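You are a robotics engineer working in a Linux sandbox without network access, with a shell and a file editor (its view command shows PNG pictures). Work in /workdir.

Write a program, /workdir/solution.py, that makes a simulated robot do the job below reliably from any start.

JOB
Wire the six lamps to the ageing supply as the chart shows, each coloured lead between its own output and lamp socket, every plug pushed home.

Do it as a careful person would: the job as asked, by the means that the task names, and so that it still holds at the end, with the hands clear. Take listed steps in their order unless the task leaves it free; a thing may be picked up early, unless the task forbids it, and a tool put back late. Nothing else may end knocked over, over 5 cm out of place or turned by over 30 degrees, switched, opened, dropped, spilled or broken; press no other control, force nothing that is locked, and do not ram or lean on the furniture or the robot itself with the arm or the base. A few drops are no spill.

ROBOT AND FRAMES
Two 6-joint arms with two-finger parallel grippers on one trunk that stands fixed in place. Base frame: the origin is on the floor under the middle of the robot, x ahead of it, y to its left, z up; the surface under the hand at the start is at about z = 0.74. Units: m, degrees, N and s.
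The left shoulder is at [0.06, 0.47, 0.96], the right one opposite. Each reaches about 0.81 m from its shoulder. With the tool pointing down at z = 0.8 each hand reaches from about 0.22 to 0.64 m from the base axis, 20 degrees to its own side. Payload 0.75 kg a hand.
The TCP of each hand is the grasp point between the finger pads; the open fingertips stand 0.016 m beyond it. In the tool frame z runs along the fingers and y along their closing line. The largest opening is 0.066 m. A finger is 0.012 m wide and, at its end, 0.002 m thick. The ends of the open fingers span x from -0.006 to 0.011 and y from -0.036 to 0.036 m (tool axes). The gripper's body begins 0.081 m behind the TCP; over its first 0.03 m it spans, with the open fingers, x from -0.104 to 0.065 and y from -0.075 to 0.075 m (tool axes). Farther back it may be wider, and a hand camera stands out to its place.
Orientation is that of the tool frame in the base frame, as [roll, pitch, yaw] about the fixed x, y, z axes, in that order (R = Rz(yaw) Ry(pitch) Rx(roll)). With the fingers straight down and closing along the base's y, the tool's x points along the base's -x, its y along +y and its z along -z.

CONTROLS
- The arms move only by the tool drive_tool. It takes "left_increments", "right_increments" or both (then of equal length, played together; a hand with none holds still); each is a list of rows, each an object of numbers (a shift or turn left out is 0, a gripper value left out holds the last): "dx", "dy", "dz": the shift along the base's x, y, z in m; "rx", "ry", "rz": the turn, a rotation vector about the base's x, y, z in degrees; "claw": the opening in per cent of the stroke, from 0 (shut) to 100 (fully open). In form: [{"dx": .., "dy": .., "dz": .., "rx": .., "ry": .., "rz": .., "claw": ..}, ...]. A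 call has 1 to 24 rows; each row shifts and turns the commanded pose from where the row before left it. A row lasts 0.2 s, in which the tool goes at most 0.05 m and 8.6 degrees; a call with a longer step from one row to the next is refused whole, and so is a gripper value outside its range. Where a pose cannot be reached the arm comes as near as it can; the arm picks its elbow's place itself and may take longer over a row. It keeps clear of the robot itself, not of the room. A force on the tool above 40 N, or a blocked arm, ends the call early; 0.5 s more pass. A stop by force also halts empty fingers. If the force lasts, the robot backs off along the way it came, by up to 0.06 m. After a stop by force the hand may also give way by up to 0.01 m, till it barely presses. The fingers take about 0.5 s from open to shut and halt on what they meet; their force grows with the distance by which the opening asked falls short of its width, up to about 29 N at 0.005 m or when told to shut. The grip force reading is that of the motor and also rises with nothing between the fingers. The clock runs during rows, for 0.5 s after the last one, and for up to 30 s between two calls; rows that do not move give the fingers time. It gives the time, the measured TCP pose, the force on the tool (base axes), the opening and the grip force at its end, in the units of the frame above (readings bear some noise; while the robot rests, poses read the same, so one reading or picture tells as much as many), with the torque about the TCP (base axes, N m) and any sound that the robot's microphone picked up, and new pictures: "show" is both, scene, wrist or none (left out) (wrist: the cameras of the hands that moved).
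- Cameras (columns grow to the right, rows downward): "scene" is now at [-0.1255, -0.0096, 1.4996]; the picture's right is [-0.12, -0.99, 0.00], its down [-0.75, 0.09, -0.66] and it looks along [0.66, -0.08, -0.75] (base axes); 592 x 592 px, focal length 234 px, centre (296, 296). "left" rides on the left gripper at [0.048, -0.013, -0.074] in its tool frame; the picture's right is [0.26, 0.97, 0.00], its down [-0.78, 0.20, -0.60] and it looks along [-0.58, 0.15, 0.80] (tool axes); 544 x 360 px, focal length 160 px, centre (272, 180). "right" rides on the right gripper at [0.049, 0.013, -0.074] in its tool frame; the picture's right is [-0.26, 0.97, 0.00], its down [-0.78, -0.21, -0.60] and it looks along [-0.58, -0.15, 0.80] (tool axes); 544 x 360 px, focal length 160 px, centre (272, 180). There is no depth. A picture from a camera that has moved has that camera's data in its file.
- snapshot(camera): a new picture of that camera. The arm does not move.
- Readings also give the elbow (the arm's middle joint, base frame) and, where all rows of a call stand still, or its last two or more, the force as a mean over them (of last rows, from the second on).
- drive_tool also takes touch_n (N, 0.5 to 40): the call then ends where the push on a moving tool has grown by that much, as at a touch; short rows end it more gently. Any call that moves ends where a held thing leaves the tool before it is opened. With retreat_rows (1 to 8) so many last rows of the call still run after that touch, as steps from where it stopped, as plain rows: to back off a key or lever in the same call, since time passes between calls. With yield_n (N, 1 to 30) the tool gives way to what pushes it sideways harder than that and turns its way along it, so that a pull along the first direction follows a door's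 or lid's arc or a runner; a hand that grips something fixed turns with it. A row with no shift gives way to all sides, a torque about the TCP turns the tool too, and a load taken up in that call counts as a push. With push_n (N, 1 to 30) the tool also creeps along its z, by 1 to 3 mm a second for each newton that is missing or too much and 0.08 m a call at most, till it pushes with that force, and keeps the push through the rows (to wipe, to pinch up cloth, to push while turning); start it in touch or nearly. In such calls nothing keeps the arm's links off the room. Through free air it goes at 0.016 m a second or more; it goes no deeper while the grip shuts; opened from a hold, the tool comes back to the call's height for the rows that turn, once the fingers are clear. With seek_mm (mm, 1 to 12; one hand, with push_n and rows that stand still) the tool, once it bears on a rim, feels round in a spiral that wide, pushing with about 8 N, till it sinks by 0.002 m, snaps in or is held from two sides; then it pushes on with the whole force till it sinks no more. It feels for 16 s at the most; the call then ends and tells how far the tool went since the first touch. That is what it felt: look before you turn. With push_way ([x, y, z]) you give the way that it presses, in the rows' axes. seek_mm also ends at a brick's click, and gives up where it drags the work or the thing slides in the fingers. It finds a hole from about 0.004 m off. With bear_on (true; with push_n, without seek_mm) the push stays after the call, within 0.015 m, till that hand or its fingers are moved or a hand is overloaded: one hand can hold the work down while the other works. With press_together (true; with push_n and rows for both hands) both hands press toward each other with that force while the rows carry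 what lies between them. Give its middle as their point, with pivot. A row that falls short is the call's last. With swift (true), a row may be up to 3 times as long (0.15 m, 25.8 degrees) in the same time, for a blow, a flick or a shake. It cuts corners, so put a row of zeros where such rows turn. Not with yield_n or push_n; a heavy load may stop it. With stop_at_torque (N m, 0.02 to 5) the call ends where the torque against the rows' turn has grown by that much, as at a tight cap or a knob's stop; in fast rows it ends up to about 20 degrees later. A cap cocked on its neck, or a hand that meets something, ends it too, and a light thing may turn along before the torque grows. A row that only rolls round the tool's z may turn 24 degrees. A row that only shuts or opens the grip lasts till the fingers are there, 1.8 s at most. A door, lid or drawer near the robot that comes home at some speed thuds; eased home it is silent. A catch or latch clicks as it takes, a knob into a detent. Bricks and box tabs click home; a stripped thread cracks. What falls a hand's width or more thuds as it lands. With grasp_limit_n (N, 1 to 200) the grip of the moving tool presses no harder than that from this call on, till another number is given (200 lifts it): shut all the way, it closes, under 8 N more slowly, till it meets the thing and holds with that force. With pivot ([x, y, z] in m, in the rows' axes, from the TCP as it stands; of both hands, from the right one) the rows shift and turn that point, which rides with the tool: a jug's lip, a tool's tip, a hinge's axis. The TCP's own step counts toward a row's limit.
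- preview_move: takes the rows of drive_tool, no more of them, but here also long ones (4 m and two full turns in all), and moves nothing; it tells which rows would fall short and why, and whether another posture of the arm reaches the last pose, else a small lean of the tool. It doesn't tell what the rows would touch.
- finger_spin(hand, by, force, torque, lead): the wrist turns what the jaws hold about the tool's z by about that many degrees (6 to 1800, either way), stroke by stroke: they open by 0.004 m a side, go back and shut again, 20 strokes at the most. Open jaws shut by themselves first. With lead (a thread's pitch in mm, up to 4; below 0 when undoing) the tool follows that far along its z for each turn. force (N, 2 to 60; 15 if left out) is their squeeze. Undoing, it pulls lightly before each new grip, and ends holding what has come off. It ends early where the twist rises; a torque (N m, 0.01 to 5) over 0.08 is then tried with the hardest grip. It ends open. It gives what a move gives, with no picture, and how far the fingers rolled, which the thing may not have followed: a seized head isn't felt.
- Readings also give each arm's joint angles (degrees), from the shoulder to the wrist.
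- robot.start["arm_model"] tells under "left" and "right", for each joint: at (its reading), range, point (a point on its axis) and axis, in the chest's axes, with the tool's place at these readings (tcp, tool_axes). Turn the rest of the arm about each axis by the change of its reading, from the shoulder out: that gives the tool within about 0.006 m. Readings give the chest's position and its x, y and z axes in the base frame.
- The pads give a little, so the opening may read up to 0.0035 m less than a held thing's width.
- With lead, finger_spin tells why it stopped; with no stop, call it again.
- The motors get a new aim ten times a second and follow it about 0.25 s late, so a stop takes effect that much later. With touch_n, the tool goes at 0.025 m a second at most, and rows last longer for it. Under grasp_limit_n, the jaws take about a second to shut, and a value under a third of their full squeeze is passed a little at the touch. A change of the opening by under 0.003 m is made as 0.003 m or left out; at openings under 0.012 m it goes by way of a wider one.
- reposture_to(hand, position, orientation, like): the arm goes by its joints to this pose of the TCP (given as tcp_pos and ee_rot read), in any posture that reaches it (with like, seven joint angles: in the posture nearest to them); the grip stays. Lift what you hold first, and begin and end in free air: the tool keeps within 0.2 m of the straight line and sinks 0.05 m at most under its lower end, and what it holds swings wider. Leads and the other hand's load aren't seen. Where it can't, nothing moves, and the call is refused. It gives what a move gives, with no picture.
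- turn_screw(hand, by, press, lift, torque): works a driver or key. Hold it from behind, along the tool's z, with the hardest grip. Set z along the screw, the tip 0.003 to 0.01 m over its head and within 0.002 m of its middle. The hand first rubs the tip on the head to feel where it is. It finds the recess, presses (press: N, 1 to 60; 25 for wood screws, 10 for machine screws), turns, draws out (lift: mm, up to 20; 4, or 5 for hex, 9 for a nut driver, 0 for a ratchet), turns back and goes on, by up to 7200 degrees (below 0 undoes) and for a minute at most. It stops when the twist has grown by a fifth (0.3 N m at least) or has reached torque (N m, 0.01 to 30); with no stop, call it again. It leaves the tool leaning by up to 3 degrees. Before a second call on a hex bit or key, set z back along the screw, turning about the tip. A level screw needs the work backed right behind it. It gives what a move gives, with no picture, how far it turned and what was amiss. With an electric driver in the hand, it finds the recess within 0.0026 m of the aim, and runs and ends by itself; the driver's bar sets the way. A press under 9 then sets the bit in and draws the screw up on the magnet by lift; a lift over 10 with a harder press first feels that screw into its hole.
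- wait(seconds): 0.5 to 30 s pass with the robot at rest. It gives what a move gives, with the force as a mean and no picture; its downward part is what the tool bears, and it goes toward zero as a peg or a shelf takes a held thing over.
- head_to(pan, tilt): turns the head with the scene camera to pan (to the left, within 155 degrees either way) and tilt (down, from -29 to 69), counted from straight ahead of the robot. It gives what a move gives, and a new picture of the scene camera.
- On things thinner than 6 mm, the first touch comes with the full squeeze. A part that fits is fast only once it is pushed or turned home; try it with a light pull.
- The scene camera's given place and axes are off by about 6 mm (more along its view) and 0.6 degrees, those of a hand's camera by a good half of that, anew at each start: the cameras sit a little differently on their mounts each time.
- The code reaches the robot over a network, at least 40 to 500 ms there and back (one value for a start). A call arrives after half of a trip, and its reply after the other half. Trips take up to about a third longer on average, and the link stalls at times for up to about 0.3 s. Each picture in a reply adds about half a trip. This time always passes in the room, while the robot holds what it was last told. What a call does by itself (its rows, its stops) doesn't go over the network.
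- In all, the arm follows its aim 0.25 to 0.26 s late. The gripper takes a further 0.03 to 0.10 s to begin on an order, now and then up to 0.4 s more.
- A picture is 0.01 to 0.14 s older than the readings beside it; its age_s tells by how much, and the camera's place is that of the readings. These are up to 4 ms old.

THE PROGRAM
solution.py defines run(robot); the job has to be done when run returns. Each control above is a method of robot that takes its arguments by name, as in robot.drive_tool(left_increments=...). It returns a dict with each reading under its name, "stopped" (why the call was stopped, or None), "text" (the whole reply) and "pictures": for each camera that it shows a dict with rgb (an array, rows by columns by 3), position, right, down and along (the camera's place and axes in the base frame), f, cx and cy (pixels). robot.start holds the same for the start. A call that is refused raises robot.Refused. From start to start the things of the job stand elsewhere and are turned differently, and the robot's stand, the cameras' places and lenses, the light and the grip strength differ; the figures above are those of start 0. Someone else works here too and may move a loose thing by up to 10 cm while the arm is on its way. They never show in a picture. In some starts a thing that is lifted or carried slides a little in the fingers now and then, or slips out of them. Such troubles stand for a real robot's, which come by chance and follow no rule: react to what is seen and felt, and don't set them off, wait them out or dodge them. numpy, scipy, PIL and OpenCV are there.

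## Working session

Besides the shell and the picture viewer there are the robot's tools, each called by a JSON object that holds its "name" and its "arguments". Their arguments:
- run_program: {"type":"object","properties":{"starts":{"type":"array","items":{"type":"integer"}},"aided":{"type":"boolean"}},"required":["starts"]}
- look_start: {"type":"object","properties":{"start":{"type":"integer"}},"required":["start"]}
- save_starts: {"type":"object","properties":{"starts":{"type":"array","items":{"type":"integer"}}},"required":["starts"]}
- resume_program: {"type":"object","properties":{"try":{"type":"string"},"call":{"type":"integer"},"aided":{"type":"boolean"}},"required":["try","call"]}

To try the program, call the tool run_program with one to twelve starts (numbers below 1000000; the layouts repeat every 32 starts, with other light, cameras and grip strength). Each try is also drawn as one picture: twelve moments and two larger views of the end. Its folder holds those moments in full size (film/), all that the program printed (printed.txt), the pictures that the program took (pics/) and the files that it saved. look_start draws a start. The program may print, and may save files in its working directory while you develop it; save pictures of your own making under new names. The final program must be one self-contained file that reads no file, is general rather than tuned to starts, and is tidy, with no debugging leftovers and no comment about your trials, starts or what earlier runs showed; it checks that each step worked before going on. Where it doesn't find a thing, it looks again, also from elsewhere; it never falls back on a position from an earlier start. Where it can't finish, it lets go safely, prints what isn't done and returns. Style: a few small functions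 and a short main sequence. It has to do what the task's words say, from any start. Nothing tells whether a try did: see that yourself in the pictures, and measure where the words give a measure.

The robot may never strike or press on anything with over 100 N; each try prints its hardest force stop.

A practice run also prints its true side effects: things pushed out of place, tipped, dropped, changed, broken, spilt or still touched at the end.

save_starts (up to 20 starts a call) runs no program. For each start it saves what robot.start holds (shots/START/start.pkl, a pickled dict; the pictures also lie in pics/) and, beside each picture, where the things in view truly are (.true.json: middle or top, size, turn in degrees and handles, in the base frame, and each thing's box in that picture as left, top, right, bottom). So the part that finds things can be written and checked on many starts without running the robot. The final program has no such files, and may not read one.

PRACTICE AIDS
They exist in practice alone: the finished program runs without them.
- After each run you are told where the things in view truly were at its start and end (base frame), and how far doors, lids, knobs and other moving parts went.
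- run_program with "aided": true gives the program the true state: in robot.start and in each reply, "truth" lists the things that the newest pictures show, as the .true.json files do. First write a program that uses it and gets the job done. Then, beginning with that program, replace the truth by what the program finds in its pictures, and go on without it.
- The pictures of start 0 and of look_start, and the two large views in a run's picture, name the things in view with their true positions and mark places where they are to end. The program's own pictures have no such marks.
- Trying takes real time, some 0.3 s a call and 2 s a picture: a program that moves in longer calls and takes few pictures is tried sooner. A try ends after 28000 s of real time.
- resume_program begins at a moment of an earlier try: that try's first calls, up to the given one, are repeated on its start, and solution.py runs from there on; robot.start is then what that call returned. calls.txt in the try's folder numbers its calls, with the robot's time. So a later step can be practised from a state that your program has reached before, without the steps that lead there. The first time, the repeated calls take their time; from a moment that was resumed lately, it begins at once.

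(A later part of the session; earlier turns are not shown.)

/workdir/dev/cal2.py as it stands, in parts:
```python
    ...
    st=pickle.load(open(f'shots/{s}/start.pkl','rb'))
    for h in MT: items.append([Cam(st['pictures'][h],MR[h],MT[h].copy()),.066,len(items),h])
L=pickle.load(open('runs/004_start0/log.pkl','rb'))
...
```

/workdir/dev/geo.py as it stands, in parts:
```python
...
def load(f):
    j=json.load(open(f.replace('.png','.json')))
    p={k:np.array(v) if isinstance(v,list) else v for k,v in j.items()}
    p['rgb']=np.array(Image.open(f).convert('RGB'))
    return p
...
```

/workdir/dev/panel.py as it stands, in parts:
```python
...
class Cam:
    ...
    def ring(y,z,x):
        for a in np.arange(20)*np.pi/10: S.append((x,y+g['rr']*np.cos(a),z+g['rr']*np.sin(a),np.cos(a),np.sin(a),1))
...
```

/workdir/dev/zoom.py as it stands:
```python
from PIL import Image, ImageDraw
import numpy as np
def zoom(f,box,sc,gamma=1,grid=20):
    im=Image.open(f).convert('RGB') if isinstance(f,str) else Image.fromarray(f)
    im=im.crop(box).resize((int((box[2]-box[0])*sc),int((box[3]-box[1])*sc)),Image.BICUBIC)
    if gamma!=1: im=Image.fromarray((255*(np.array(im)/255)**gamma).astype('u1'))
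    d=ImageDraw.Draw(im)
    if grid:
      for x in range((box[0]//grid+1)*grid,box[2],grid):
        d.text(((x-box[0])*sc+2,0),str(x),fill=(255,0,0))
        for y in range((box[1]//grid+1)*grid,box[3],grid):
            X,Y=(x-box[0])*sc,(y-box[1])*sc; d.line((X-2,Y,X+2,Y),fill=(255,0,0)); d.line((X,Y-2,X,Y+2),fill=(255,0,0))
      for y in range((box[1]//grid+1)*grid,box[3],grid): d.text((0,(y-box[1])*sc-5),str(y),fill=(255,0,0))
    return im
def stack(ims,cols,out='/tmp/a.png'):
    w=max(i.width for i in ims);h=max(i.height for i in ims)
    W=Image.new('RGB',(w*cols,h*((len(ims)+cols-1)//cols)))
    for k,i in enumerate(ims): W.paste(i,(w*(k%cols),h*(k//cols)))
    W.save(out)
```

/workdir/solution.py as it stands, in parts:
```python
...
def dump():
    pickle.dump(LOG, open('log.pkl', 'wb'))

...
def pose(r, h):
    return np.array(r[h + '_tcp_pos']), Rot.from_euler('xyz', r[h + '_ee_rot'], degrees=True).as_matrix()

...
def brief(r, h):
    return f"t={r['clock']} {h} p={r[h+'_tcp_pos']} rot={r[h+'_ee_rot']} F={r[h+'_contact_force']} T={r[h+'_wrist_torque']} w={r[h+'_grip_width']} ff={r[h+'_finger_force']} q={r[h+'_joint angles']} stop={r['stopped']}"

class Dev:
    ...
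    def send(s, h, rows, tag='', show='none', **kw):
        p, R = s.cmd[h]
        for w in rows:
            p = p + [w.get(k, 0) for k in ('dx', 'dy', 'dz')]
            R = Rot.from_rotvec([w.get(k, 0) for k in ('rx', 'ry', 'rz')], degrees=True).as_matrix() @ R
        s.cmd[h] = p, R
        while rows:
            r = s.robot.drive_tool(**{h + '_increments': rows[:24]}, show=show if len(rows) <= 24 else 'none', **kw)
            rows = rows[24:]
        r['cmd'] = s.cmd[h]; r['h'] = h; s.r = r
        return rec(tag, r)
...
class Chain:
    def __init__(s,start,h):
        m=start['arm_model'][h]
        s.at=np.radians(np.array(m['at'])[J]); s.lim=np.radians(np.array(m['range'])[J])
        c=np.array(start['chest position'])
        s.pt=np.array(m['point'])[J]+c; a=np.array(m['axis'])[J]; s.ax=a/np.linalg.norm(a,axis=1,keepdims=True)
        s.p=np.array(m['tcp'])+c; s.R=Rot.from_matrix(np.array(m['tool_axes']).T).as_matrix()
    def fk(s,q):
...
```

View /tmp/a.png

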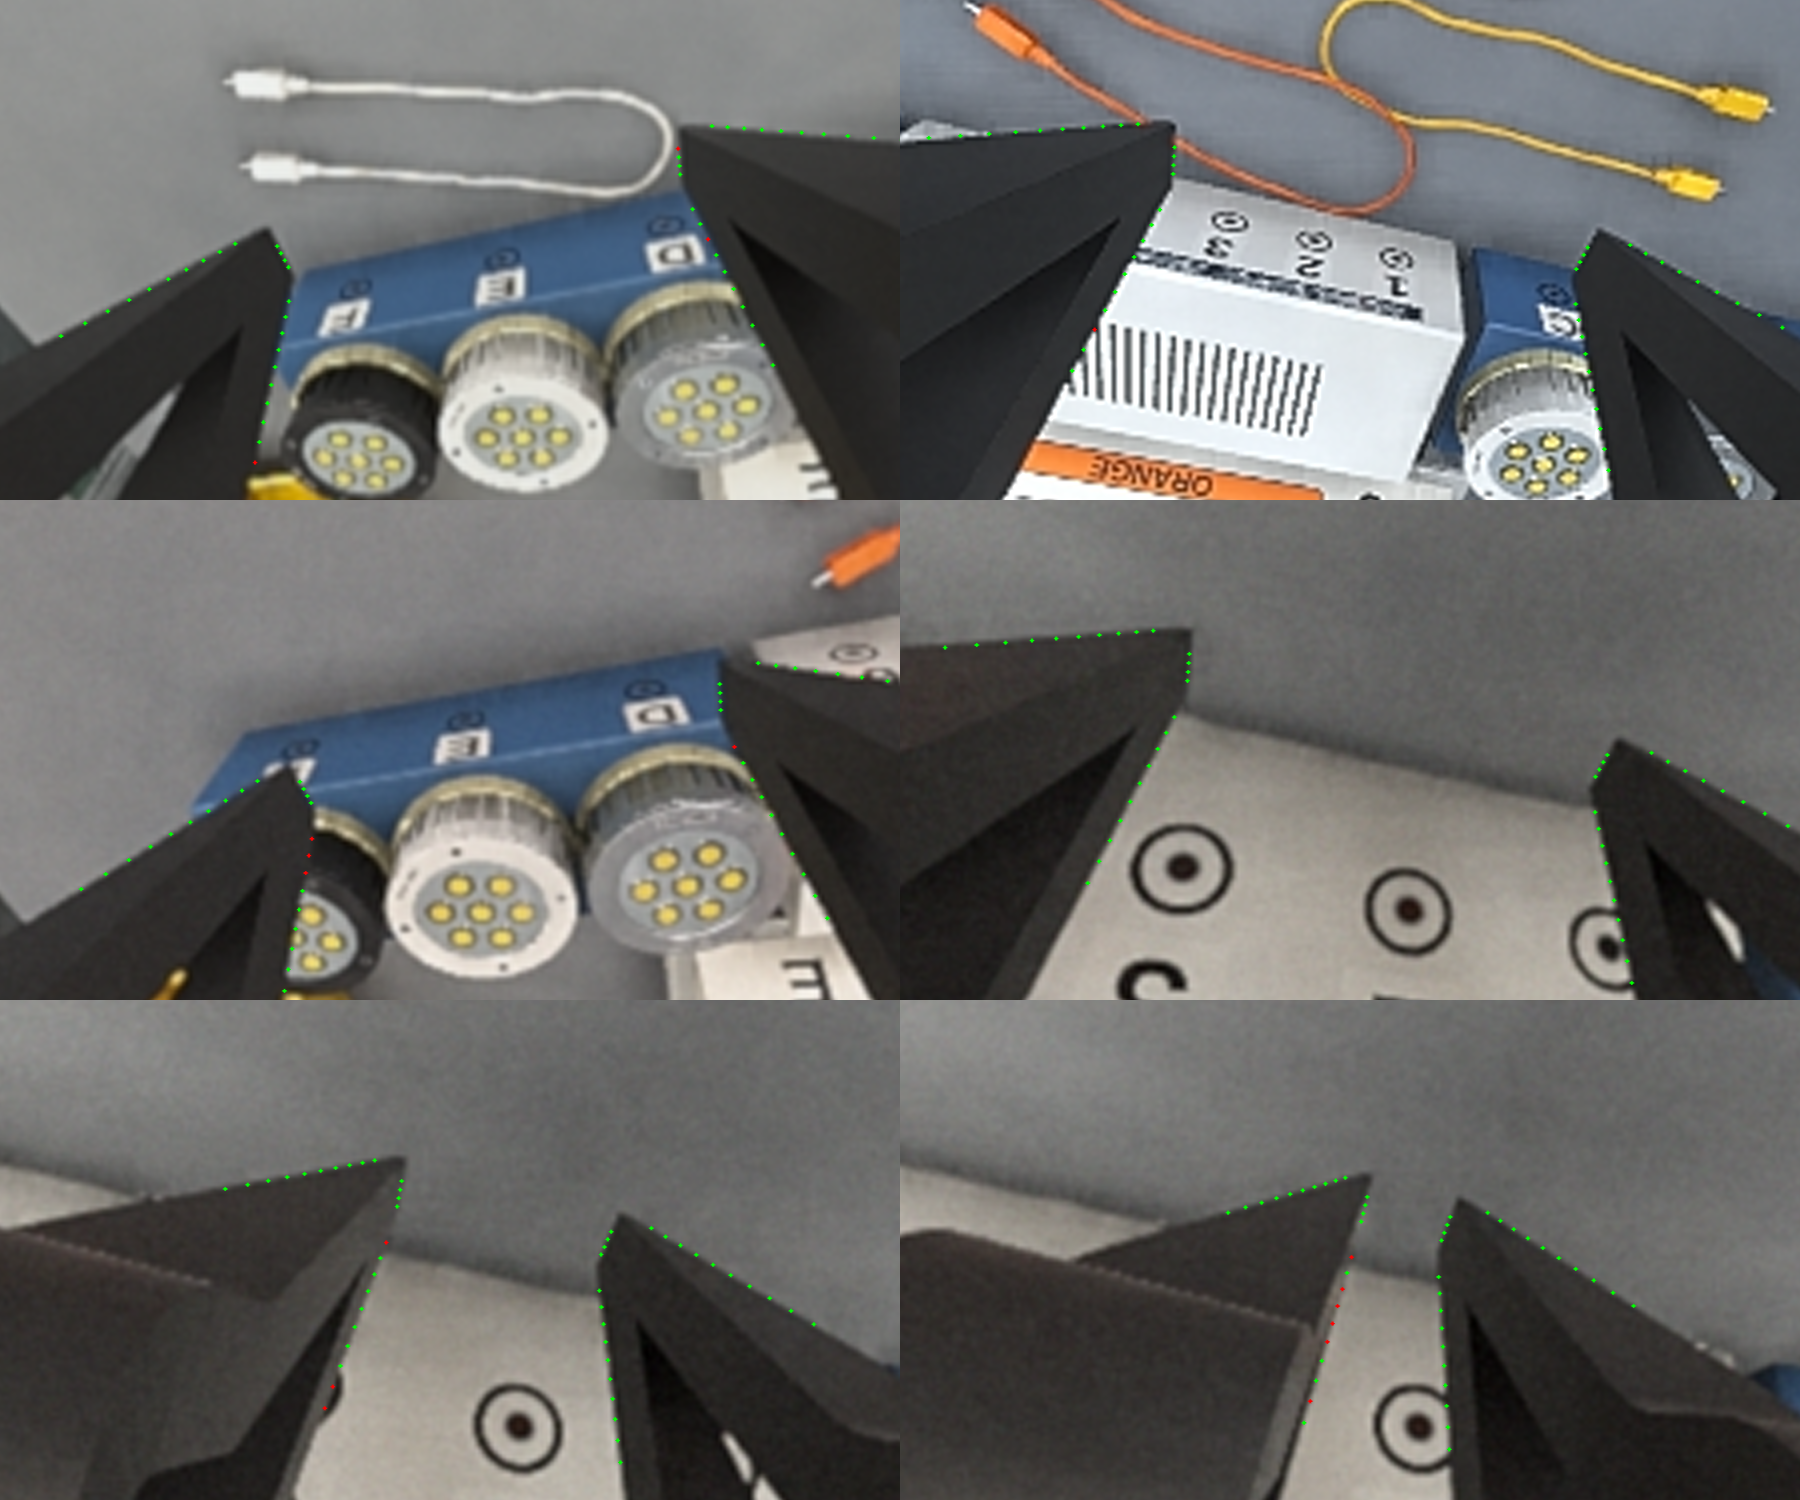

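```bash
cd /workdir; df -h /workdir /tmp | cat; du -sh runs/*
mkdir -p src; cat > src/10_geom.py <<'EOF'
"""Wire six lamps to the ageing supply.

All places are in the station's frame: the origin lies on the bench under the middle of the
supply's front, x points into the supply, y to the left and z up. Lengths are in metres.
"""
import itertools

import cv2
import numpy as np
from scipy.ndimage import gaussian_filter1d
from scipy.spatial.transform import Rotation

MM = 0.001
BENCH_Z = 0.74
SOCKET_Z = 37 * MM
SOCKET_Y = dict(zip("123456ABCDEF", MM * np.array(
    [125, 75, 25, -25, -75, -125, 414.4, 320.2, 226.1, -226.1, -320.2, -414.4])))


class Trouble(Exception):
    """A step did not work; the caller may look again and retry."""


# ---------------------------------------------------------------- geometry

def rotation(vector):
    return cv2.Rodrigues(np.array(vector, float))[0]


def rotvec(matrix):
    return Rotation.from_matrix(matrix).as_rotvec()


def frame(place=(0, 0, 0), turn=np.eye(3)):
    pose = np.eye(4)
    pose[:3, :3], pose[:3, 3] = turn, place
    return pose


def turned(axis, degrees):
    return frame(turn=rotation(np.eye(3)["xyz".index(axis)] * np.radians(degrees)))


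def apply(pose, points):
    return np.asarray(points) @ pose[:3, :3].T + pose[:3, 3]


def nudged(pose, step):
    """The pose shifted by step[:3] and turned about its own origin by step[3:]."""
    return frame(pose[:3, 3] + step[:3], rotation(step[3:]) @ pose[:3, :3])


def gap(pose, goal):
    """The step that nudges pose onto goal."""
    return np.r_[goal[:3, 3] - pose[:3, 3], rotvec(goal[:3, :3] @ pose[:3, :3].T)]


def shifted(pose, x=0.0, y=0.0, z=0.0):
    return frame((x, y, z)) @ pose


def slopes(function, size):
    """Numerical derivative at zero, with the argument's index last."""
    base = function(np.zeros(size))
    return np.stack([(function(step) - base) / 1e-5 for step in 1e-5 * np.eye(size)], -1)


def spread(shift, turn):
    """Covariance of a pose from its deviations in mm and degrees."""
    return np.diag(np.r_[np.ones(3) * shift * MM, np.radians(np.ones(3) * turn)] ** 2)


def unit(vectors):
    return vectors / (np.linalg.norm(vectors, axis=-1, keepdims=True) + 1e-12)


def tool_pose(place, heading=0.0, tilt=0.0, lean=0.0):
    """Fingers down, tilted towards the heading and leant about it."""
    return (frame(place) @ turned("z", heading) @ turned("x", lean) @ turned("y", -tilt)
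            @ frame(turn=np.diag([-1.0, 1.0, -1.0])))

EOF
cat > src/20_view.py <<'EOF'

# ---------------------------------------------------------------- pictures

class View:
    """A picture and the pose of its camera."""

    def __init__(self, picture, pose=None):
        self.rgb = picture["rgb"].astype(np.float32)
        self.focal = picture["f"]
        self.centre = np.array([picture["cx"], picture["cy"]])
        axes = np.array([picture["right"], picture["down"], picture["along"]]).T
        self.stated = frame(picture["position"], Rotation.from_matrix(axes).as_matrix())
        self.pose = self.stated if pose is None else pose
        self.hidden = np.zeros(self.rgb.shape[:2], np.float32)

    def project(self, points, pose=None):
        pose = self.pose if pose is None else pose
        local = (points - pose[:3, 3]) @ pose[:3, :3]
        return self.centre + self.focal * local[..., :2] / np.maximum(local[..., 2:], 0.005)

    def clear(self, pixels):
        """Which pixels lie in the picture and beside the fingers."""
        return sample(self.hidden, pixels[None], outside=1)[0] < 0.01


def sample(image, pixels, outside=0, how=cv2.INTER_LINEAR):
    maps = np.clip(pixels - 0.5, -100, 2000).astype(np.float32)
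    return cv2.remap(image, maps[..., 0], maps[..., 1], how, borderValue=(outside,) * 3)


def edge_normals(view, points, outward):
    """Pixels of edge points and the edges' normals there; outward is (tangent, side)."""
    pixels = view.project(points)
    tangent = unit(view.project(points + 1e-4 * outward[0]) - pixels)
    normal = tangent[:, ::-1] * [-1, 1]
    side = view.project(points + 1e-4 * outward[1]) - pixels
    return pixels, normal * np.sign((normal * side).sum(1))[:, None]


def find_edges(image, pixels, normals, reach, line=False):
    """Search along the normals for a rise in brightness, or for a dark line.

    Returns the pixels found and the strength there, 0 where there is no peak."""
    steps = np.arange(-reach - 3, reach + 3.01, 0.25)
    path = pixels[:, None] + normals[:, None] * steps[:, None]
    beside = normals[:, None, ::-1] * [-0.8, 0.8]
    profile = sum(sample(image, path + k * beside, how=cv2.INTER_CUBIC) for k in (-1, 0, 1)) / 3
    if line:
        response = 24 * gaussian_filter1d(profile, 3.5, axis=1, order=2)
    else:
        response = 4 * gaussian_filter1d(profile, 2.5, axis=1, order=1)
    left, mid, right = response[:, 11:-13], response[:, 12:-12], response[:, 13:-11]
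    steps = steps[12:-12]
    peaks = np.where((mid > left) & (mid >= right), mid, 0)
    best = (peaks * np.exp(-0.5 * (steps / reach) ** 2)).argmax(1)
    at = np.arange(len(pixels)), best
    bend = np.minimum(left[at] - 2 * mid[at] + right[at], -1e-6)
    offset = steps[best] + 0.125 * np.clip((left[at] - right[at]) / bend, -1, 1)
    return pixels + normals * offset[:, None], peaks[at]


def robust_step(misses, slope, offset, covariance, scale, noise=0.5):
    """Least squares on pixel misses with outliers damped and a prior centred on -offset."""
    prior = np.linalg.inv(covariance)
    step = np.zeros(len(prior))
    for _ in range(8):
        weight = 1 / (1 + ((misses + slope @ step) / scale) ** 2) ** 2 / noise ** 2
        information = slope.T @ (slope * weight[:, None]) + prior
        step = -np.linalg.solve(information, slope.T @ (weight * misses) + prior @ offset)
    return step, np.linalg.inv(information)


# ---------------------------------------------------------------- the station's front

def front_edges():
    """Edge points on the front: place, way towards the brighter side, and whether on a ring."""
    rows = []

    def line(a, b, bright, count, x=0.0):
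        for t in (np.arange(count) + 0.5) / count:
            rows.append((x, *(np.array(a) * (1 - t) + np.array(b) * t), 0, *bright, 0))

    def label(y0, y1, z0, z1, inward, count):
        line((y0 + 3, z0), (y1 - 3, z0), (0, inward), count, -0.4)
        line((y0 + 3, z1), (y1 - 3, z1), (0, -inward), count, -0.4)
        line((y0, z0 + 3), (y0, z1 - 3), (inward, 0), 4, -0.4)
        line((y1, z0 + 3), (y1, z1 - 3), (-inward, 0), 4, -0.4)

    for name, y in SOCKET_Y.items():
        for angle in np.arange(20) * np.pi / 10:
            c, s = np.cos(angle), np.sin(angle)
            rows.append((0, y / MM + 9.3 * c, SOCKET_Z / MM + 9.3 * s, 0, c, s, 1))
        if name.isalpha():
            label(y / MM - 13.35, y / MM + 13.35, 52.75, 79.45, 1, 4)
    label(-29.5, 139.6, 81.85, 94.5, -1, 24)
    label(-129.45, -80.6, 81.5, 94.7, -1, 6)
    line((-158, 0), (158, 0), (0, 1), 40)
    for side in (1, -1):
        line((185 * side, -1.1), (456 * side, -1.1), (0, -1), 32)
        line((461.2 * side, 8), (461.2 * side, 80), (side, 0), 8)
    rows = np.array(rows)
    return rows[:, :3] * MM, rows[:, 3:6], rows[:, 6] > 0


FRONT_POINTS, FRONT_SIDES, FRONT_RINGS = front_edges()


def fit_front(view, covariance, centre, reaches, use=True):
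    """Refine view.pose on the front's edges. Returns its covariance, and for each
    edge point whether it should show and whether it was found."""
    tangents = np.cross(FRONT_SIDES, [1, 0, 0])
    for reach in reaches:
        pixels, normals = edge_normals(view, FRONT_POINTS, (tangents, FRONT_SIDES))
        steps, rises = find_edges(view.rgb[..., 0].copy(), pixels, normals, reach)
        lines, depths = find_edges(view.rgb[..., 2].copy(), pixels, normals, reach, line=True)
        found = np.where(FRONT_RINGS[:, None], lines, steps)
        shows = use & view.clear(pixels + 2 * normals) & view.clear(pixels - 2 * normals)
        seen = shows & (np.where(FRONT_RINGS, depths, rises) > 5)

        def misses(step):
            return ((view.project(FRONT_POINTS, nudged(view.pose, step)) - found) * normals).sum(1)

        step, left = robust_step(misses(np.zeros(6))[seen], slopes(misses, 6)[seen],
                                 gap(centre, view.pose), covariance, reach / 3, noise=1.0)
        view.pose = nudged(view.pose, step)
    return left, shows, seen & (np.abs(misses(np.zeros(6))) < 0.7)


def find_rings(view):
    """Pixels of the socket rings, and whether each lies on a blue rack."""
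    y, z = np.meshgrid(np.arange(-0.54, 0.54, MM), np.arange(-0.03, 0.11, MM))
    pixels = view.project(np.stack([0 * y, y, z], -1))
    front = sample(view.rgb, pixels, how=cv2.INTER_CUBIC)
    r = np.hypot(*np.mgrid[-13:14, -13:14]).astype(np.float32)
    score = np.max([cv2.matchTemplate(
        front[..., 2], -np.maximum(np.exp(-(r - size) ** 2 / 4), 1.3 * np.exp(-r ** 2 / 11.5)),
        cv2.TM_CCOEFF_NORMED) for size in (8.3, 9.3, 10.4)], 0)
    peaks = tuple(np.argwhere((score > 0.55) & (score == cv2.dilate(score, np.ones((21, 21))))).T + 13)
    colour = cv2.blur(front, (21, 21))[peaks]
    return pixels[peaks], colour[:, 2] > 1.35 * colour[:, 0]


def match_rings(view, covariance):
    """Set view.pose roughly by the pairing of rings with sockets that explains most of them."""
    rings, blue = find_rings(view)
    sockets = np.array([(0, y, SOCKET_Z) for y in SOCKET_Y.values()])
    pixels = view.project(sockets)
    slope = slopes(lambda step: view.project(sockets, nudged(view.pose, step)), 6)
    prior = np.linalg.inv(covariance)
    pairs = [(i, k) for i in range(len(rings)) for k in range(12)
             if blue[i] == (k > 5) and np.linalg.norm(rings[i] - pixels[k]) < 80]
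    best = (0, np.zeros(6))
    for chosen in itertools.combinations(pairs, 2):
        if chosen[0][0] == chosen[1][0] or chosen[0][1] == chosen[1][1]:
            continue
        for within in (12, 6, 4):
            a = np.vstack([slope[k] for _, k in chosen])
            b = np.concatenate([rings[i] - pixels[k] for i, k in chosen])
            step = np.linalg.solve(a.T @ a + prior, a.T @ b)
            moved = pixels + slope @ step
            chosen = [(i, k) for i, k in pairs if np.linalg.norm(rings[i] - moved[k]) < within] or chosen
        best = max(best, (len(chosen) - 0.1 * step @ prior @ step, step), key=lambda b: b[0])
    view.pose = nudged(view.pose, best[1])


def locate_station(view):
    """The station's pose in the base frame, from a scene picture; sets view.pose in its frame."""
    red, _, blue = np.moveaxis(cv2.GaussianBlur(view.rgb, (0, 0), 0.8), -1, 0)
    blueness = np.clip((blue - red) / (blue + red + 10) * 5 - 0.5, 0, 1)
    rack = np.linspace(0.19, 0.45, 12)
    probes = [(0, side * y, z, weight) for side in (1, -1) for y, z, weight in
              [(y, 0.01, 1) for y in rack] + [(y, -0.012, -1) for y in rack] +
              [(y, z, w) for y, w in ((0.155, -1), (0.19, 1), (0.45, 1), (0.475, -1)) for z in (0.02, 0.04, 0.06)]]
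    probes = np.array(probes)
    x, y = (a.ravel() for a in np.meshgrid(np.arange(0.4, 0.72, 0.005), np.arange(-0.25, 0.25, 0.005)))
    places = np.c_[x, y, 0 * x + BENCH_Z]
    options = []
    for yaw in np.arange(-12, 12.1, 1.0):
        points = places[:, None] + apply(turned("z", yaw), probes[:, :3])
        score = sample(blueness, view.project(points, view.stated)) @ probes[:, 3]
        options.append((score.max() - 0.05 * abs(yaw), tuple(places[score.argmax()]), yaw))
    score, place, yaw = max(options)
    if score < 15:
        raise Trouble("the lamp racks are not in view")
    station = frame(place) @ turned("z", yaw)
    view.pose = np.linalg.inv(station) @ view.stated
    fit_front(view, spread(np.array([15, 15, 5]), np.array([0.6, 0.6, 1.5])), view.pose,
              (2, 2, 1.5, 1.5, 1), ~FRONT_RINGS)
    return station

EOF
cat > src/30_arm.py <<'EOF'

# ---------------------------------------------------------------- fingers

FINGER_EDGES = MM * np.array([[(6.8, 0.2, 17.2), (-1.7, 0.0, 16.9)], [(-1.7, 0.0, 16.9), (-13.1, 3.3, -14.1)],
                              [(7.8, 2.1, 17.5), (14.0, 16.0, -13.7)]])
FINGER_HULLS = [MM * np.array(hull) for hull in (
    [(6.8, 0, 17.2), (-1.7, 0, 17), (7.8, 2.1, 17.5), (-13, 3.3, -14), (-16, 3, -57), (22, 2.5, -44), (20, 28, -40)],
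    [(22, 2.5, -44), (29, 2.5, -53), (27, 2.5, -62), (22, 24, -41), (28, 22, -52), (27, 22, -62), (-14, 3, -60)],
    [(26, 3, -62), (26, 3, -69), (26, 24, -62), (26, 24, -69), (-9, 3, -62), (-9, 3, -69)])]


def on_finger(points, side, opening):
    return points * [1, side, 1] + [0, side * opening / 2, 0]


def finger_mask(view, mount, opening):
    mask = np.zeros(view.rgb.shape[:2], np.uint8)
    for side, hull in itertools.product((1, -1), FINGER_HULLS):
        pixels = view.project(on_finger(hull, side, opening), mount) - 0.5
        cv2.fillConvexPoly(mask, cv2.convexHull(np.round(pixels * 8).astype(np.int32)), 1, shift=3)
    return mask.astype(np.float32)


def fit_mount(view, opening):
    """Shift view.pose, the camera's pose on the tool, till the fingertips lie where they show."""
    rows = []
    for side, (edge, count) in itertools.product((1, -1), zip(FINGER_EDGES, (4, 10, 10))):
        a, b = on_finger(edge, side, opening)
        for t in np.linspace(0.25, 0.75 if count < 10 else 1, count):
            point = a + t * (b - a)
            rows.append((point, unit(b - a), unit(point - on_finger(np.array([4, 2, 0]) * MM, side, opening))))
    points, *outward = np.moveaxis(np.array(rows), 1, 0)
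    grey = view.rgb.max(-1)
    soft = np.minimum(cv2.GaussianBlur(grey, (0, 0), 1), 110)
    pixels, normals = edge_normals(view, points, outward)
    span = np.arange(-14, 14.1) * MM
    shifts = np.stack(np.meshgrid(span, span, span[::2]), -1).reshape(-1, 3) @ view.pose[:3, :3].T
    moved = view.project(points - shifts[:, None])
    contrast = sample(soft, moved + 1.5 * normals) - sample(soft, moved - 1.5 * normals)
    view.pose = shifted(view.pose, *shifts[contrast.sum(1).argmax()])
    for reach in (3, 2, 1.5):
        pixels, normals = edge_normals(view, points, outward)
        found, rises = find_edges(grey, pixels, normals, reach)

        def misses(step):
            return ((view.project(points - step) - found) * normals).sum(1)[rises > 8]

        step, _ = robust_step(misses(np.zeros(3)), slopes(misses, 3), np.zeros(3), np.eye(3) * 1e-4, reach / 3)
        view.pose = shifted(view.pose, *step)
    return (np.abs(misses(step * 0)) < 0.8).sum() > 0.7 * len(points)


# ---------------------------------------------------------------- arms

JOINTS = [0, 1, 3, 4, 5, 6]
ROW_KEYS = ("dx", "dy", "dz", "rx", "ry", "rz")
FULL_OPENING = 66 * MM


class Arm:
    """One arm: its kinematics, a running calibration against the station, and its moves.

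    The calibration is a Kalman filter over the joints' zero errors (6), the base's pose (6),
    the camera's turn on its mount (3) and a local rest error (6) that fades as the hand travels.
    """
    REST_ERROR = spread(0.7, 0.15)

    def __init__(self, robot, name, reply):
        self.robot, self.name = robot, name
        self.side = 1 if name == "left" else -1
        model, chest = robot.start["arm_model"][name], np.array(robot.start["chest position"])
        self.zero = np.radians(np.array(model["at"])[JOINTS])
        self.limits = np.radians(np.array(model["range"])[JOINTS]).T
        self.pivots = np.array(model["point"])[JOINTS] + chest
        self.axes = unit(np.array(model["axis"])[JOINTS])
        self.tcp = frame(model["tcp"] + chest, Rotation.from_matrix(np.array(model["tool_axes"]).T).as_matrix())
        self.base = frame((0, 0, -BENCH_Z))
        self.errors = np.zeros(21)
        self.doubt = np.diag(np.r_[np.radians([1, 1, 1, 2.5, 2.5, 2.5]) ** 2, np.diag(spread(
            np.array([15, 15, 3]), np.array([0.2, 0.2, 0.7]))), np.radians([0.35] * 3) ** 2, np.diag(self.REST_ERROR)])
        self.friction = np.radians([0.13, 0.85, 0.35, 0.35, 0.4, 0.4])
        self.lag = np.zeros(6)
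        self.read(reply)
        self.mount = np.linalg.inv(self.chain(self.q)[0]) @ View(robot.start["pictures"][name]).stated
        self.fixed_at = self.pose

    def chain(self, q):
        """The tool's pose in the base frame at these joint angles, and its Jacobian."""
        pose, pivots, axes = np.eye(4), [], []
        for pivot, axis, angle in zip(self.pivots, self.axes, q - self.zero):
            pivots.append(apply(pose, pivot))
            axes.append(pose[:3, :3] @ axis)
            turn = rotation(axis * angle)
            pose = pose @ frame(pivot - turn @ pivot, turn)
        pose = pose @ self.tcp
        return pose, np.c_[np.cross(axes, pose[:3, 3] - np.array(pivots)), axes].T

    def solve(self, goal, q):
        """Joint angles near q that put the chain at goal, and by how much they miss."""
        for _ in range(40):
            pose, jacobian = self.chain(q)
            miss = gap(pose, goal)
            if np.abs(miss).max() < 1e-5:
                break
            step = np.linalg.solve(jacobian.T @ jacobian + 1e-5 * np.eye(6), jacobian.T @ miss)
            q = np.clip(q + step * min(1, 0.4 / np.abs(step).max()), *self.limits)
        return q, np.abs(miss).max()

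    def true_pose(self, q, errors=None):
        errors = self.errors if errors is None else errors
        return nudged(nudged(self.base, errors[6:12]) @ self.chain(q + errors[:6])[0], errors[15:])

    def joints_for(self, goal, near):
        base = nudged(self.base, self.errors[6:12])
        q, miss = self.solve(np.linalg.inv(base) @ nudged(goal, -self.errors[15:]), near + self.errors[:6])
        return q - self.errors[:6], miss

    @property
    def pose(self):
        return self.true_pose(self.q)

    def camera(self, errors=None):
        errors = self.errors if errors is None else errors
        return self.true_pose(self.q, errors) @ self.mount @ frame(turn=rotation(errors[12:15]))

    def read(self, reply):
        self.reply = reply
        turn = Rotation.from_euler("xyz", reply[self.name + "_ee_rot"], degrees=True).as_matrix()
        q = np.radians(np.array(reply[self.name + "_joint angles"])[JOINTS])
        pose, jacobian = self.chain(q)
        weights = np.array([1e4] * 3 + [1e3] * 3)
        a = jacobian * weights[:, None]
        miss = gap(pose, frame(reply[self.name + "_tcp_pos"], turn)) * weights
        self.q = q + np.linalg.solve(a.T @ a + 1e6 * np.eye(6), a.T @ miss)
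        self.opening = reply[self.name + "_grip_width"]

    def drive(self, rows, **options):
        self.read(self.robot.drive_tool(**{self.name + "_increments": rows}, **options))
        return self.reply

    def path(self, goals, stride=0.03, swing=6.0):
        """Joint angles along straight lines through the goals."""
        pose, qs = self.pose, [self.q]
        for goal in goals:
            step = gap(pose, goal)
            count = int(max(np.linalg.norm(step[:3]) / stride, np.degrees(np.linalg.norm(step[3:])) / swing)) + 1
            for k in range(count):
                qs.append(self.joints_for(nudged(pose, step * (k + 1) / count), qs[-1])[0])
            pose = goal
        return qs

    def follow(self, qs, **options):
        """Drive through joint angles, leading each joint by the lag that its friction causes."""
        start, lag, rows = self.q, self.lag, []
        aim = self.chain(start + lag)[0]
        for before, q in zip(qs, qs[1:]):
            lag = np.where(np.abs(q - before) > 1e-4, np.sign(q - before) * self.friction, lag)
            step = gap(aim, self.chain(q + lag)[0])
            aim = nudged(aim, step)
            step[3:] = np.degrees(step[3:])
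            count = int(max(np.linalg.norm(step[:3]) / 0.045, np.linalg.norm(step[3:]) / 8)) + 1
            rows += [dict(zip(ROW_KEYS, (step / count).tolist()))] * count
        for k in range(0, len(rows), 24):
            if self.drive(rows[k:k + 24], **options)["stopped"]:
                break
        moved = self.q - start
        stuck = (np.abs(moved) < np.radians(0.06)) & (np.abs(qs[-1] - start) < np.radians(1.5))
        self.lag = np.clip(np.where(stuck, lag + qs[-1] - self.q, lag), -self.friction, self.friction)
        return not self.reply["stopped"]

    def move(self, *goals, stride=0.03):
        if not self.follow(self.path(goals, stride)):
            raise Trouble(f"the {self.name} arm was stopped: {self.reply['stopped']}")

    def grip(self, opening):
        self.drive([{"claw": 100 * opening / FULL_OPENING}, {}])

    def look(self):
        reply = self.robot.snapshot(camera=self.name)
        if self.name + "_tcp_pos" in reply:
            self.read(reply)
        view = View(reply["pictures"][self.name], self.camera())
        view.hidden = finger_mask(view, np.linalg.inv(self.pose) @ view.pose, self.opening)
        return view

    def calibrate(self, view):
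        """Correct the calibration by the station's front in this picture; tells if it was seen."""
        travel = gap(self.fixed_at, self.pose)
        keep = np.exp(-np.linalg.norm(travel[:3]) / 0.15 - np.linalg.norm(travel[3:]) / 0.7)
        fade = np.r_[np.ones(15), np.full(6, keep)]
        self.errors, self.doubt = self.errors * fade, self.doubt * np.outer(fade, fade)
        self.doubt[15:, 15:] += (1 - keep ** 2) * self.REST_ERROR + spread(0.1, 0.02)
        self.fixed_at = self.pose
        view.pose = expected = self.camera()
        slope = slopes(lambda step: gap(expected, self.camera(self.errors + step)), 21)
        doubt = slope @ self.doubt @ slope.T
        lost = np.trace(doubt[:3, :3]) > (7 * MM) ** 2
        if lost:
            match_rings(view, doubt)
        left, shows, found = fit_front(view, doubt, expected, (5, 4, 3, 2, 1.5) if lost else (4, 3, 2, 1.5))
        good = found.sum() >= max(150 if lost else 25, 0.5 * shows.sum())
        note("calibrate", self, view, expected, shows, found, good)  #DEV
        if good:
            gain = self.doubt @ slope.T @ np.linalg.inv(doubt)
            self.errors = self.errors + gain @ gap(expected, view.pose)
            self.doubt = self.doubt - gain @ (doubt - left) @ gain.T
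        view.pose = self.camera()
        return good

EOF
cat > dev/hook.py <<'EOF'

# ---- development logging
import pickle as _pickle, traceback as _tb, time as _time
_LOG = []
_NOTES = []
_COUNT = {}
class _Spy:
    def __init__(s, robot):
        s._r = robot; s.Refused = robot.Refused; s.start = robot.start; s._keep('start', {}, robot.start)
    def _keep(s, name, kw, r):
        k = {a: b for a, b in r.items() if a != 'pictures'}
        k['pictures'] = {}
        for c, p in (r.get('pictures') or {}).items():
            _COUNT[c] = _COUNT.get(c, -1) + 1
            p['index'] = (c, _COUNT[c]); _COUNT['last'] = p['index']
            k['pictures'][c] = {a: b for a, b in p.items() if a != 'rgb'}
        _LOG.append((name, kw, k))
    def __getattr__(s, name):
        f = getattr(s._r, name)
        def call(**kw):
            r = f(**kw); s._keep(name, kw, r); return r
        return call
def say(*a):
    with np.printoptions(precision=2, suppress=True, linewidth=200):
        print(f'[{len(_LOG) - 1}]', *a)
def note(kind, *a):
    if kind == 'calibrate':
        arm, view, expected, shows, found, good = a
        g = gap(expected, view.pose)
        say('cal', arm.name, _COUNT['last'][1], shows.sum(), found.sum(), good, g[:3] * 1000, np.degrees(g[3:]))
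        _NOTES.append((kind, _COUNT['last'], dict(pose=view.pose, expected=expected, shows=shows, found=found, tool=arm.pose, q=arm.q, mount=arm.mount, opening=arm.opening)))
    else:
        _NOTES.append((kind, _COUNT['last'], a[0]))
_run = run
def run(robot):
    spy = _Spy(robot)
    try:
        _run(spy)
    except Exception:
        _tb.print_exc(file=__import__('sys').stdout)
    finally:
        _pickle.dump((_LOG, _NOTES), open('log.pkl', 'wb'))
EOF
cat > build.sh <<'EOF'
#!/bin/bash
# usage: build.sh [experiment file]  (dev build with logging)
cd /workdir; cat src/*.py $1 dev/hook.py > solution.py; python3 -c "import ast;ast.parse(open('solution.py').read())"
EOF
chmod +x build.sh
cat > dev/lib.py <<'EOF'
import sys, glob, pickle, numpy as np
from PIL import Image
sys.path.insert(0,'/workdir/dev')
from zoom import zoom, stack
np.set_printoptions(precision=2,suppress=True,linewidth=180)
exec(''.join(open(f).read() for f in sorted(glob.glob('/workdir/src/*.py'))))
def note(*a): pass
def say(*a): print(*a)
class Run:
    def __init__(s,n):
        s.dir=glob.glob(f'/workdir/runs/{int(n):03d}_*')[0]
        s.log,s.notes=pickle.load(open(s.dir+'/log.pkl','rb'))
        s.files={c:sorted(glob.glob(f'{s.dir}/pics/*_{c}.png'),key=lambda f:int(f.split('/')[-1].split('_')[0])) for c in ('left','right','scene')}
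        s.pics={p['index']:p for _,_,r in s.log for p in r['pictures'].values()}
        s.call={p['index']:i for i,(_,_,r) in enumerate(s.log) for p in r['pictures'].values()}
    def pic(s,ix):
        p=dict(s.pics[ix]); p['rgb']=np.array(Image.open(s.files[ix[0]][ix[1]]).convert('RGB')); return p
    def view(s,ix,pose=None): return View(s.pic(ix),pose)
def dots(view,pix,ok=None,sc=3,box=None,flip=True,rad=1.3,gamma=1):
    rgb=(255*(view.rgb/255)**gamma).astype('u1')
    im=cv2.resize(rgb,None,fx=sc,fy=sc,interpolation=cv2.INTER_CUBIC)
    ok=np.ones(len(pix),bool) if ok is None else ok
    for (u,v),o in zip(pix,ok):
        if abs(u)<1e4 and abs(v)<1e4: cv2.circle(im,(int(u*sc*16-8),int(v*sc*16-8)),int(rad*16),(0,255,0) if o else (255,0,255),-1,cv2.LINE_AA,4)
    im=Image.fromarray(im)
    if box: im=im.crop([int(b*sc) for b in box])
    return im.rotate(180) if flip else im
EOF
cat > dev/t1.py <<'EOF'
from lib import *
import time
for s in range(32):
    st=pickle.load(open(f'/workdir/shots/{s}/start.pkl','rb'))
    v=View(st['pictures']['scene']); t=time.time(); S=locate_station(v); S2=v.stated@np.linalg.inv(v.pose)
    print(s,S[:3,3],np.degrees(rotvec(S[:3,:3]))[2],np.round(S2[:3,3],3).tolist(),np.degrees(rotvec(S2[:3,:3])),round(time.time()-t,1))
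EOF
cd dev; python3 t1.py
```

```text
Filesystem      Size  Used Avail Use% Mounted on
/dev/vda        252G  1.6G   80G   2% /
/dev/vda        252G  1.6G   80G   2% /
1.1M	runs/003_start3
26M	runs/004_start0
33M	runs/005_start0
22M	runs/006_start0
0 [ 0.55 -0.03  0.74] 0.0 [0.544, -0.037, 0.742] [ 0.19 -0.04  0.05] 0.7
1 [0.5  0.   0.74] 0.0 [0.496, 0.001, 0.738] [0.06 0.11 0.19] 0.7
2 [0.56 0.04 0.74] 0.9999999999999998 [0.554, 0.038, 0.743] [-0.3  -0.1   0.42] 0.7
3 [0.51 0.   0.74] 0.0 [0.499, 0.002, 0.744] [ 0.17 -0.12  0.17] 0.8
4 [0.53 0.14 0.74] 0.9999999999999998 [0.538, 0.146, 0.732] [-0.19  0.4   0.5 ] 0.6
5 [0.56 0.05 0.74] 0.0 [0.549, 0.044, 0.745] [-0.04 -0.21 -0.27] 0.6
6 [0.51 0.06 0.74] 0.0 [0.497, 0.052, 0.75] [ 0.   -0.45  0.01] 0.8
7 [0.49 0.   0.74] -0.9999999999999998 [0.483, -0.001, 0.74] [ 0.2   0.03 -0.29] 0.7
8 [0.52 0.01 0.74] 0.0 [0.517, 0.006, 0.74] [-0.07  0.12  0.29] 0.6
9 [ 0.51 -0.    0.74] -0.9999999999999998 [0.496, -0.005, 0.745] [-0.14 -0.18 -0.59] 0.7
10 [ 0.5  -0.    0.74] 0.0 [0.491, -0.004, 0.75] [-0.04 -0.39 -0.03] 0.8
11 [0.49 0.01 0.74] 0.9999999999999998 [0.484, 0.011, 0.744] [ 0.14 -0.14  0.8 ] 0.6
12 [0.48 0.05 0.74] 0.0 [0.484, 0.054, 0.736] [ 0.14  0.22 -0.08] 0.6
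13 [ 0.54 -0.09  0.74] 0.9999999999999998 [0.528, -0.094, 0.75] [-0.05 -0.43  0.85] 0.6
14 [0.5  0.01 0.74] 0.0 [0.498, 0.003, 0.743] [-0.19 -0.15  0.01] 0.7
15 [ 0.49 -0.    0.74] 0.0 [0.49, -0.006, 0.741] [-0.31 -0.02  0.18] 0.6
16 [ 0.49 -0.06  0.74] 0.0 [0.484, -0.059, 0.743] [-0.18 -0.12 -0.37] 0.6
17 [0.54 0.   0.74] -0.9999999999999998 [0.535, 0.004, 0.74] [ 0.37  0.07 -0.74] 0.6
18 [0.55 0.04 0.74] 0.9999999999999998 [0.544, 0.039, 0.74] [-0.18  0.05  0.3 ] 0.7
19 [ 0.49 -0.04  0.74] 0.0 [0.487, -0.048, 0.732] [ 0.17  0.38 -0.09] 0.8
20 [0.51 0.   0.74] -0.9999999999999998 [0.499, -0.002, 0.747] [-0.04 -0.28 -0.53] 0.9
21 [ 0.49 -0.02  0.74] -0.9999999999999998 [0.486, -0.03, 0.735] [ 0.25  0.25 -0.36] 0.7
22 [0.55 0.05 0.74] 0.0 [0.544, 0.052, 0.736] [0.22 0.2  0.21] 0.7
23 [0.5  0.05 0.74] -0.9999999999999998 [0.495, 0.049, 0.743] [-0.05 -0.12 -0.55] 0.7
24 [0.49 0.02 0.74] 0.0 [0.491, 0.014, 0.736] [0.57 0.18 0.01] 0.8
25 [0.55 0.05 0.74] 0.0 [0.536, 0.048, 0.752] [ 0.05 -0.52 -0.19] 0.8
26 [0.5  0.   0.74] 0.0 [0.489, -0.001, 0.75] [-0.08 -0.34  0.16] 0.7
27 [0.5  0.05 0.74] 0.0 [0.488, 0.049, 0.745] [-0.1  -0.18 -0.11] 0.7
28 [ 0.49 -0.03  0.74] 0.9999999999999998 [0.483, -0.031, 0.738] [0.36 0.2  0.89] 0.8
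29 [0.51 0.04 0.74] 0.0 [0.497, 0.041, 0.749] [-0.22 -0.41  0.09] 0.8
30 [0.5  0.   0.74] 0.0 [0.491, 0.0, 0.738] [0.14 0.17 0.11] 0.7
31 [0.51 0.01 0.74] 0.0 [0.509, 0.006, 0.731] [0.06 0.38 0.15] 0.7
```

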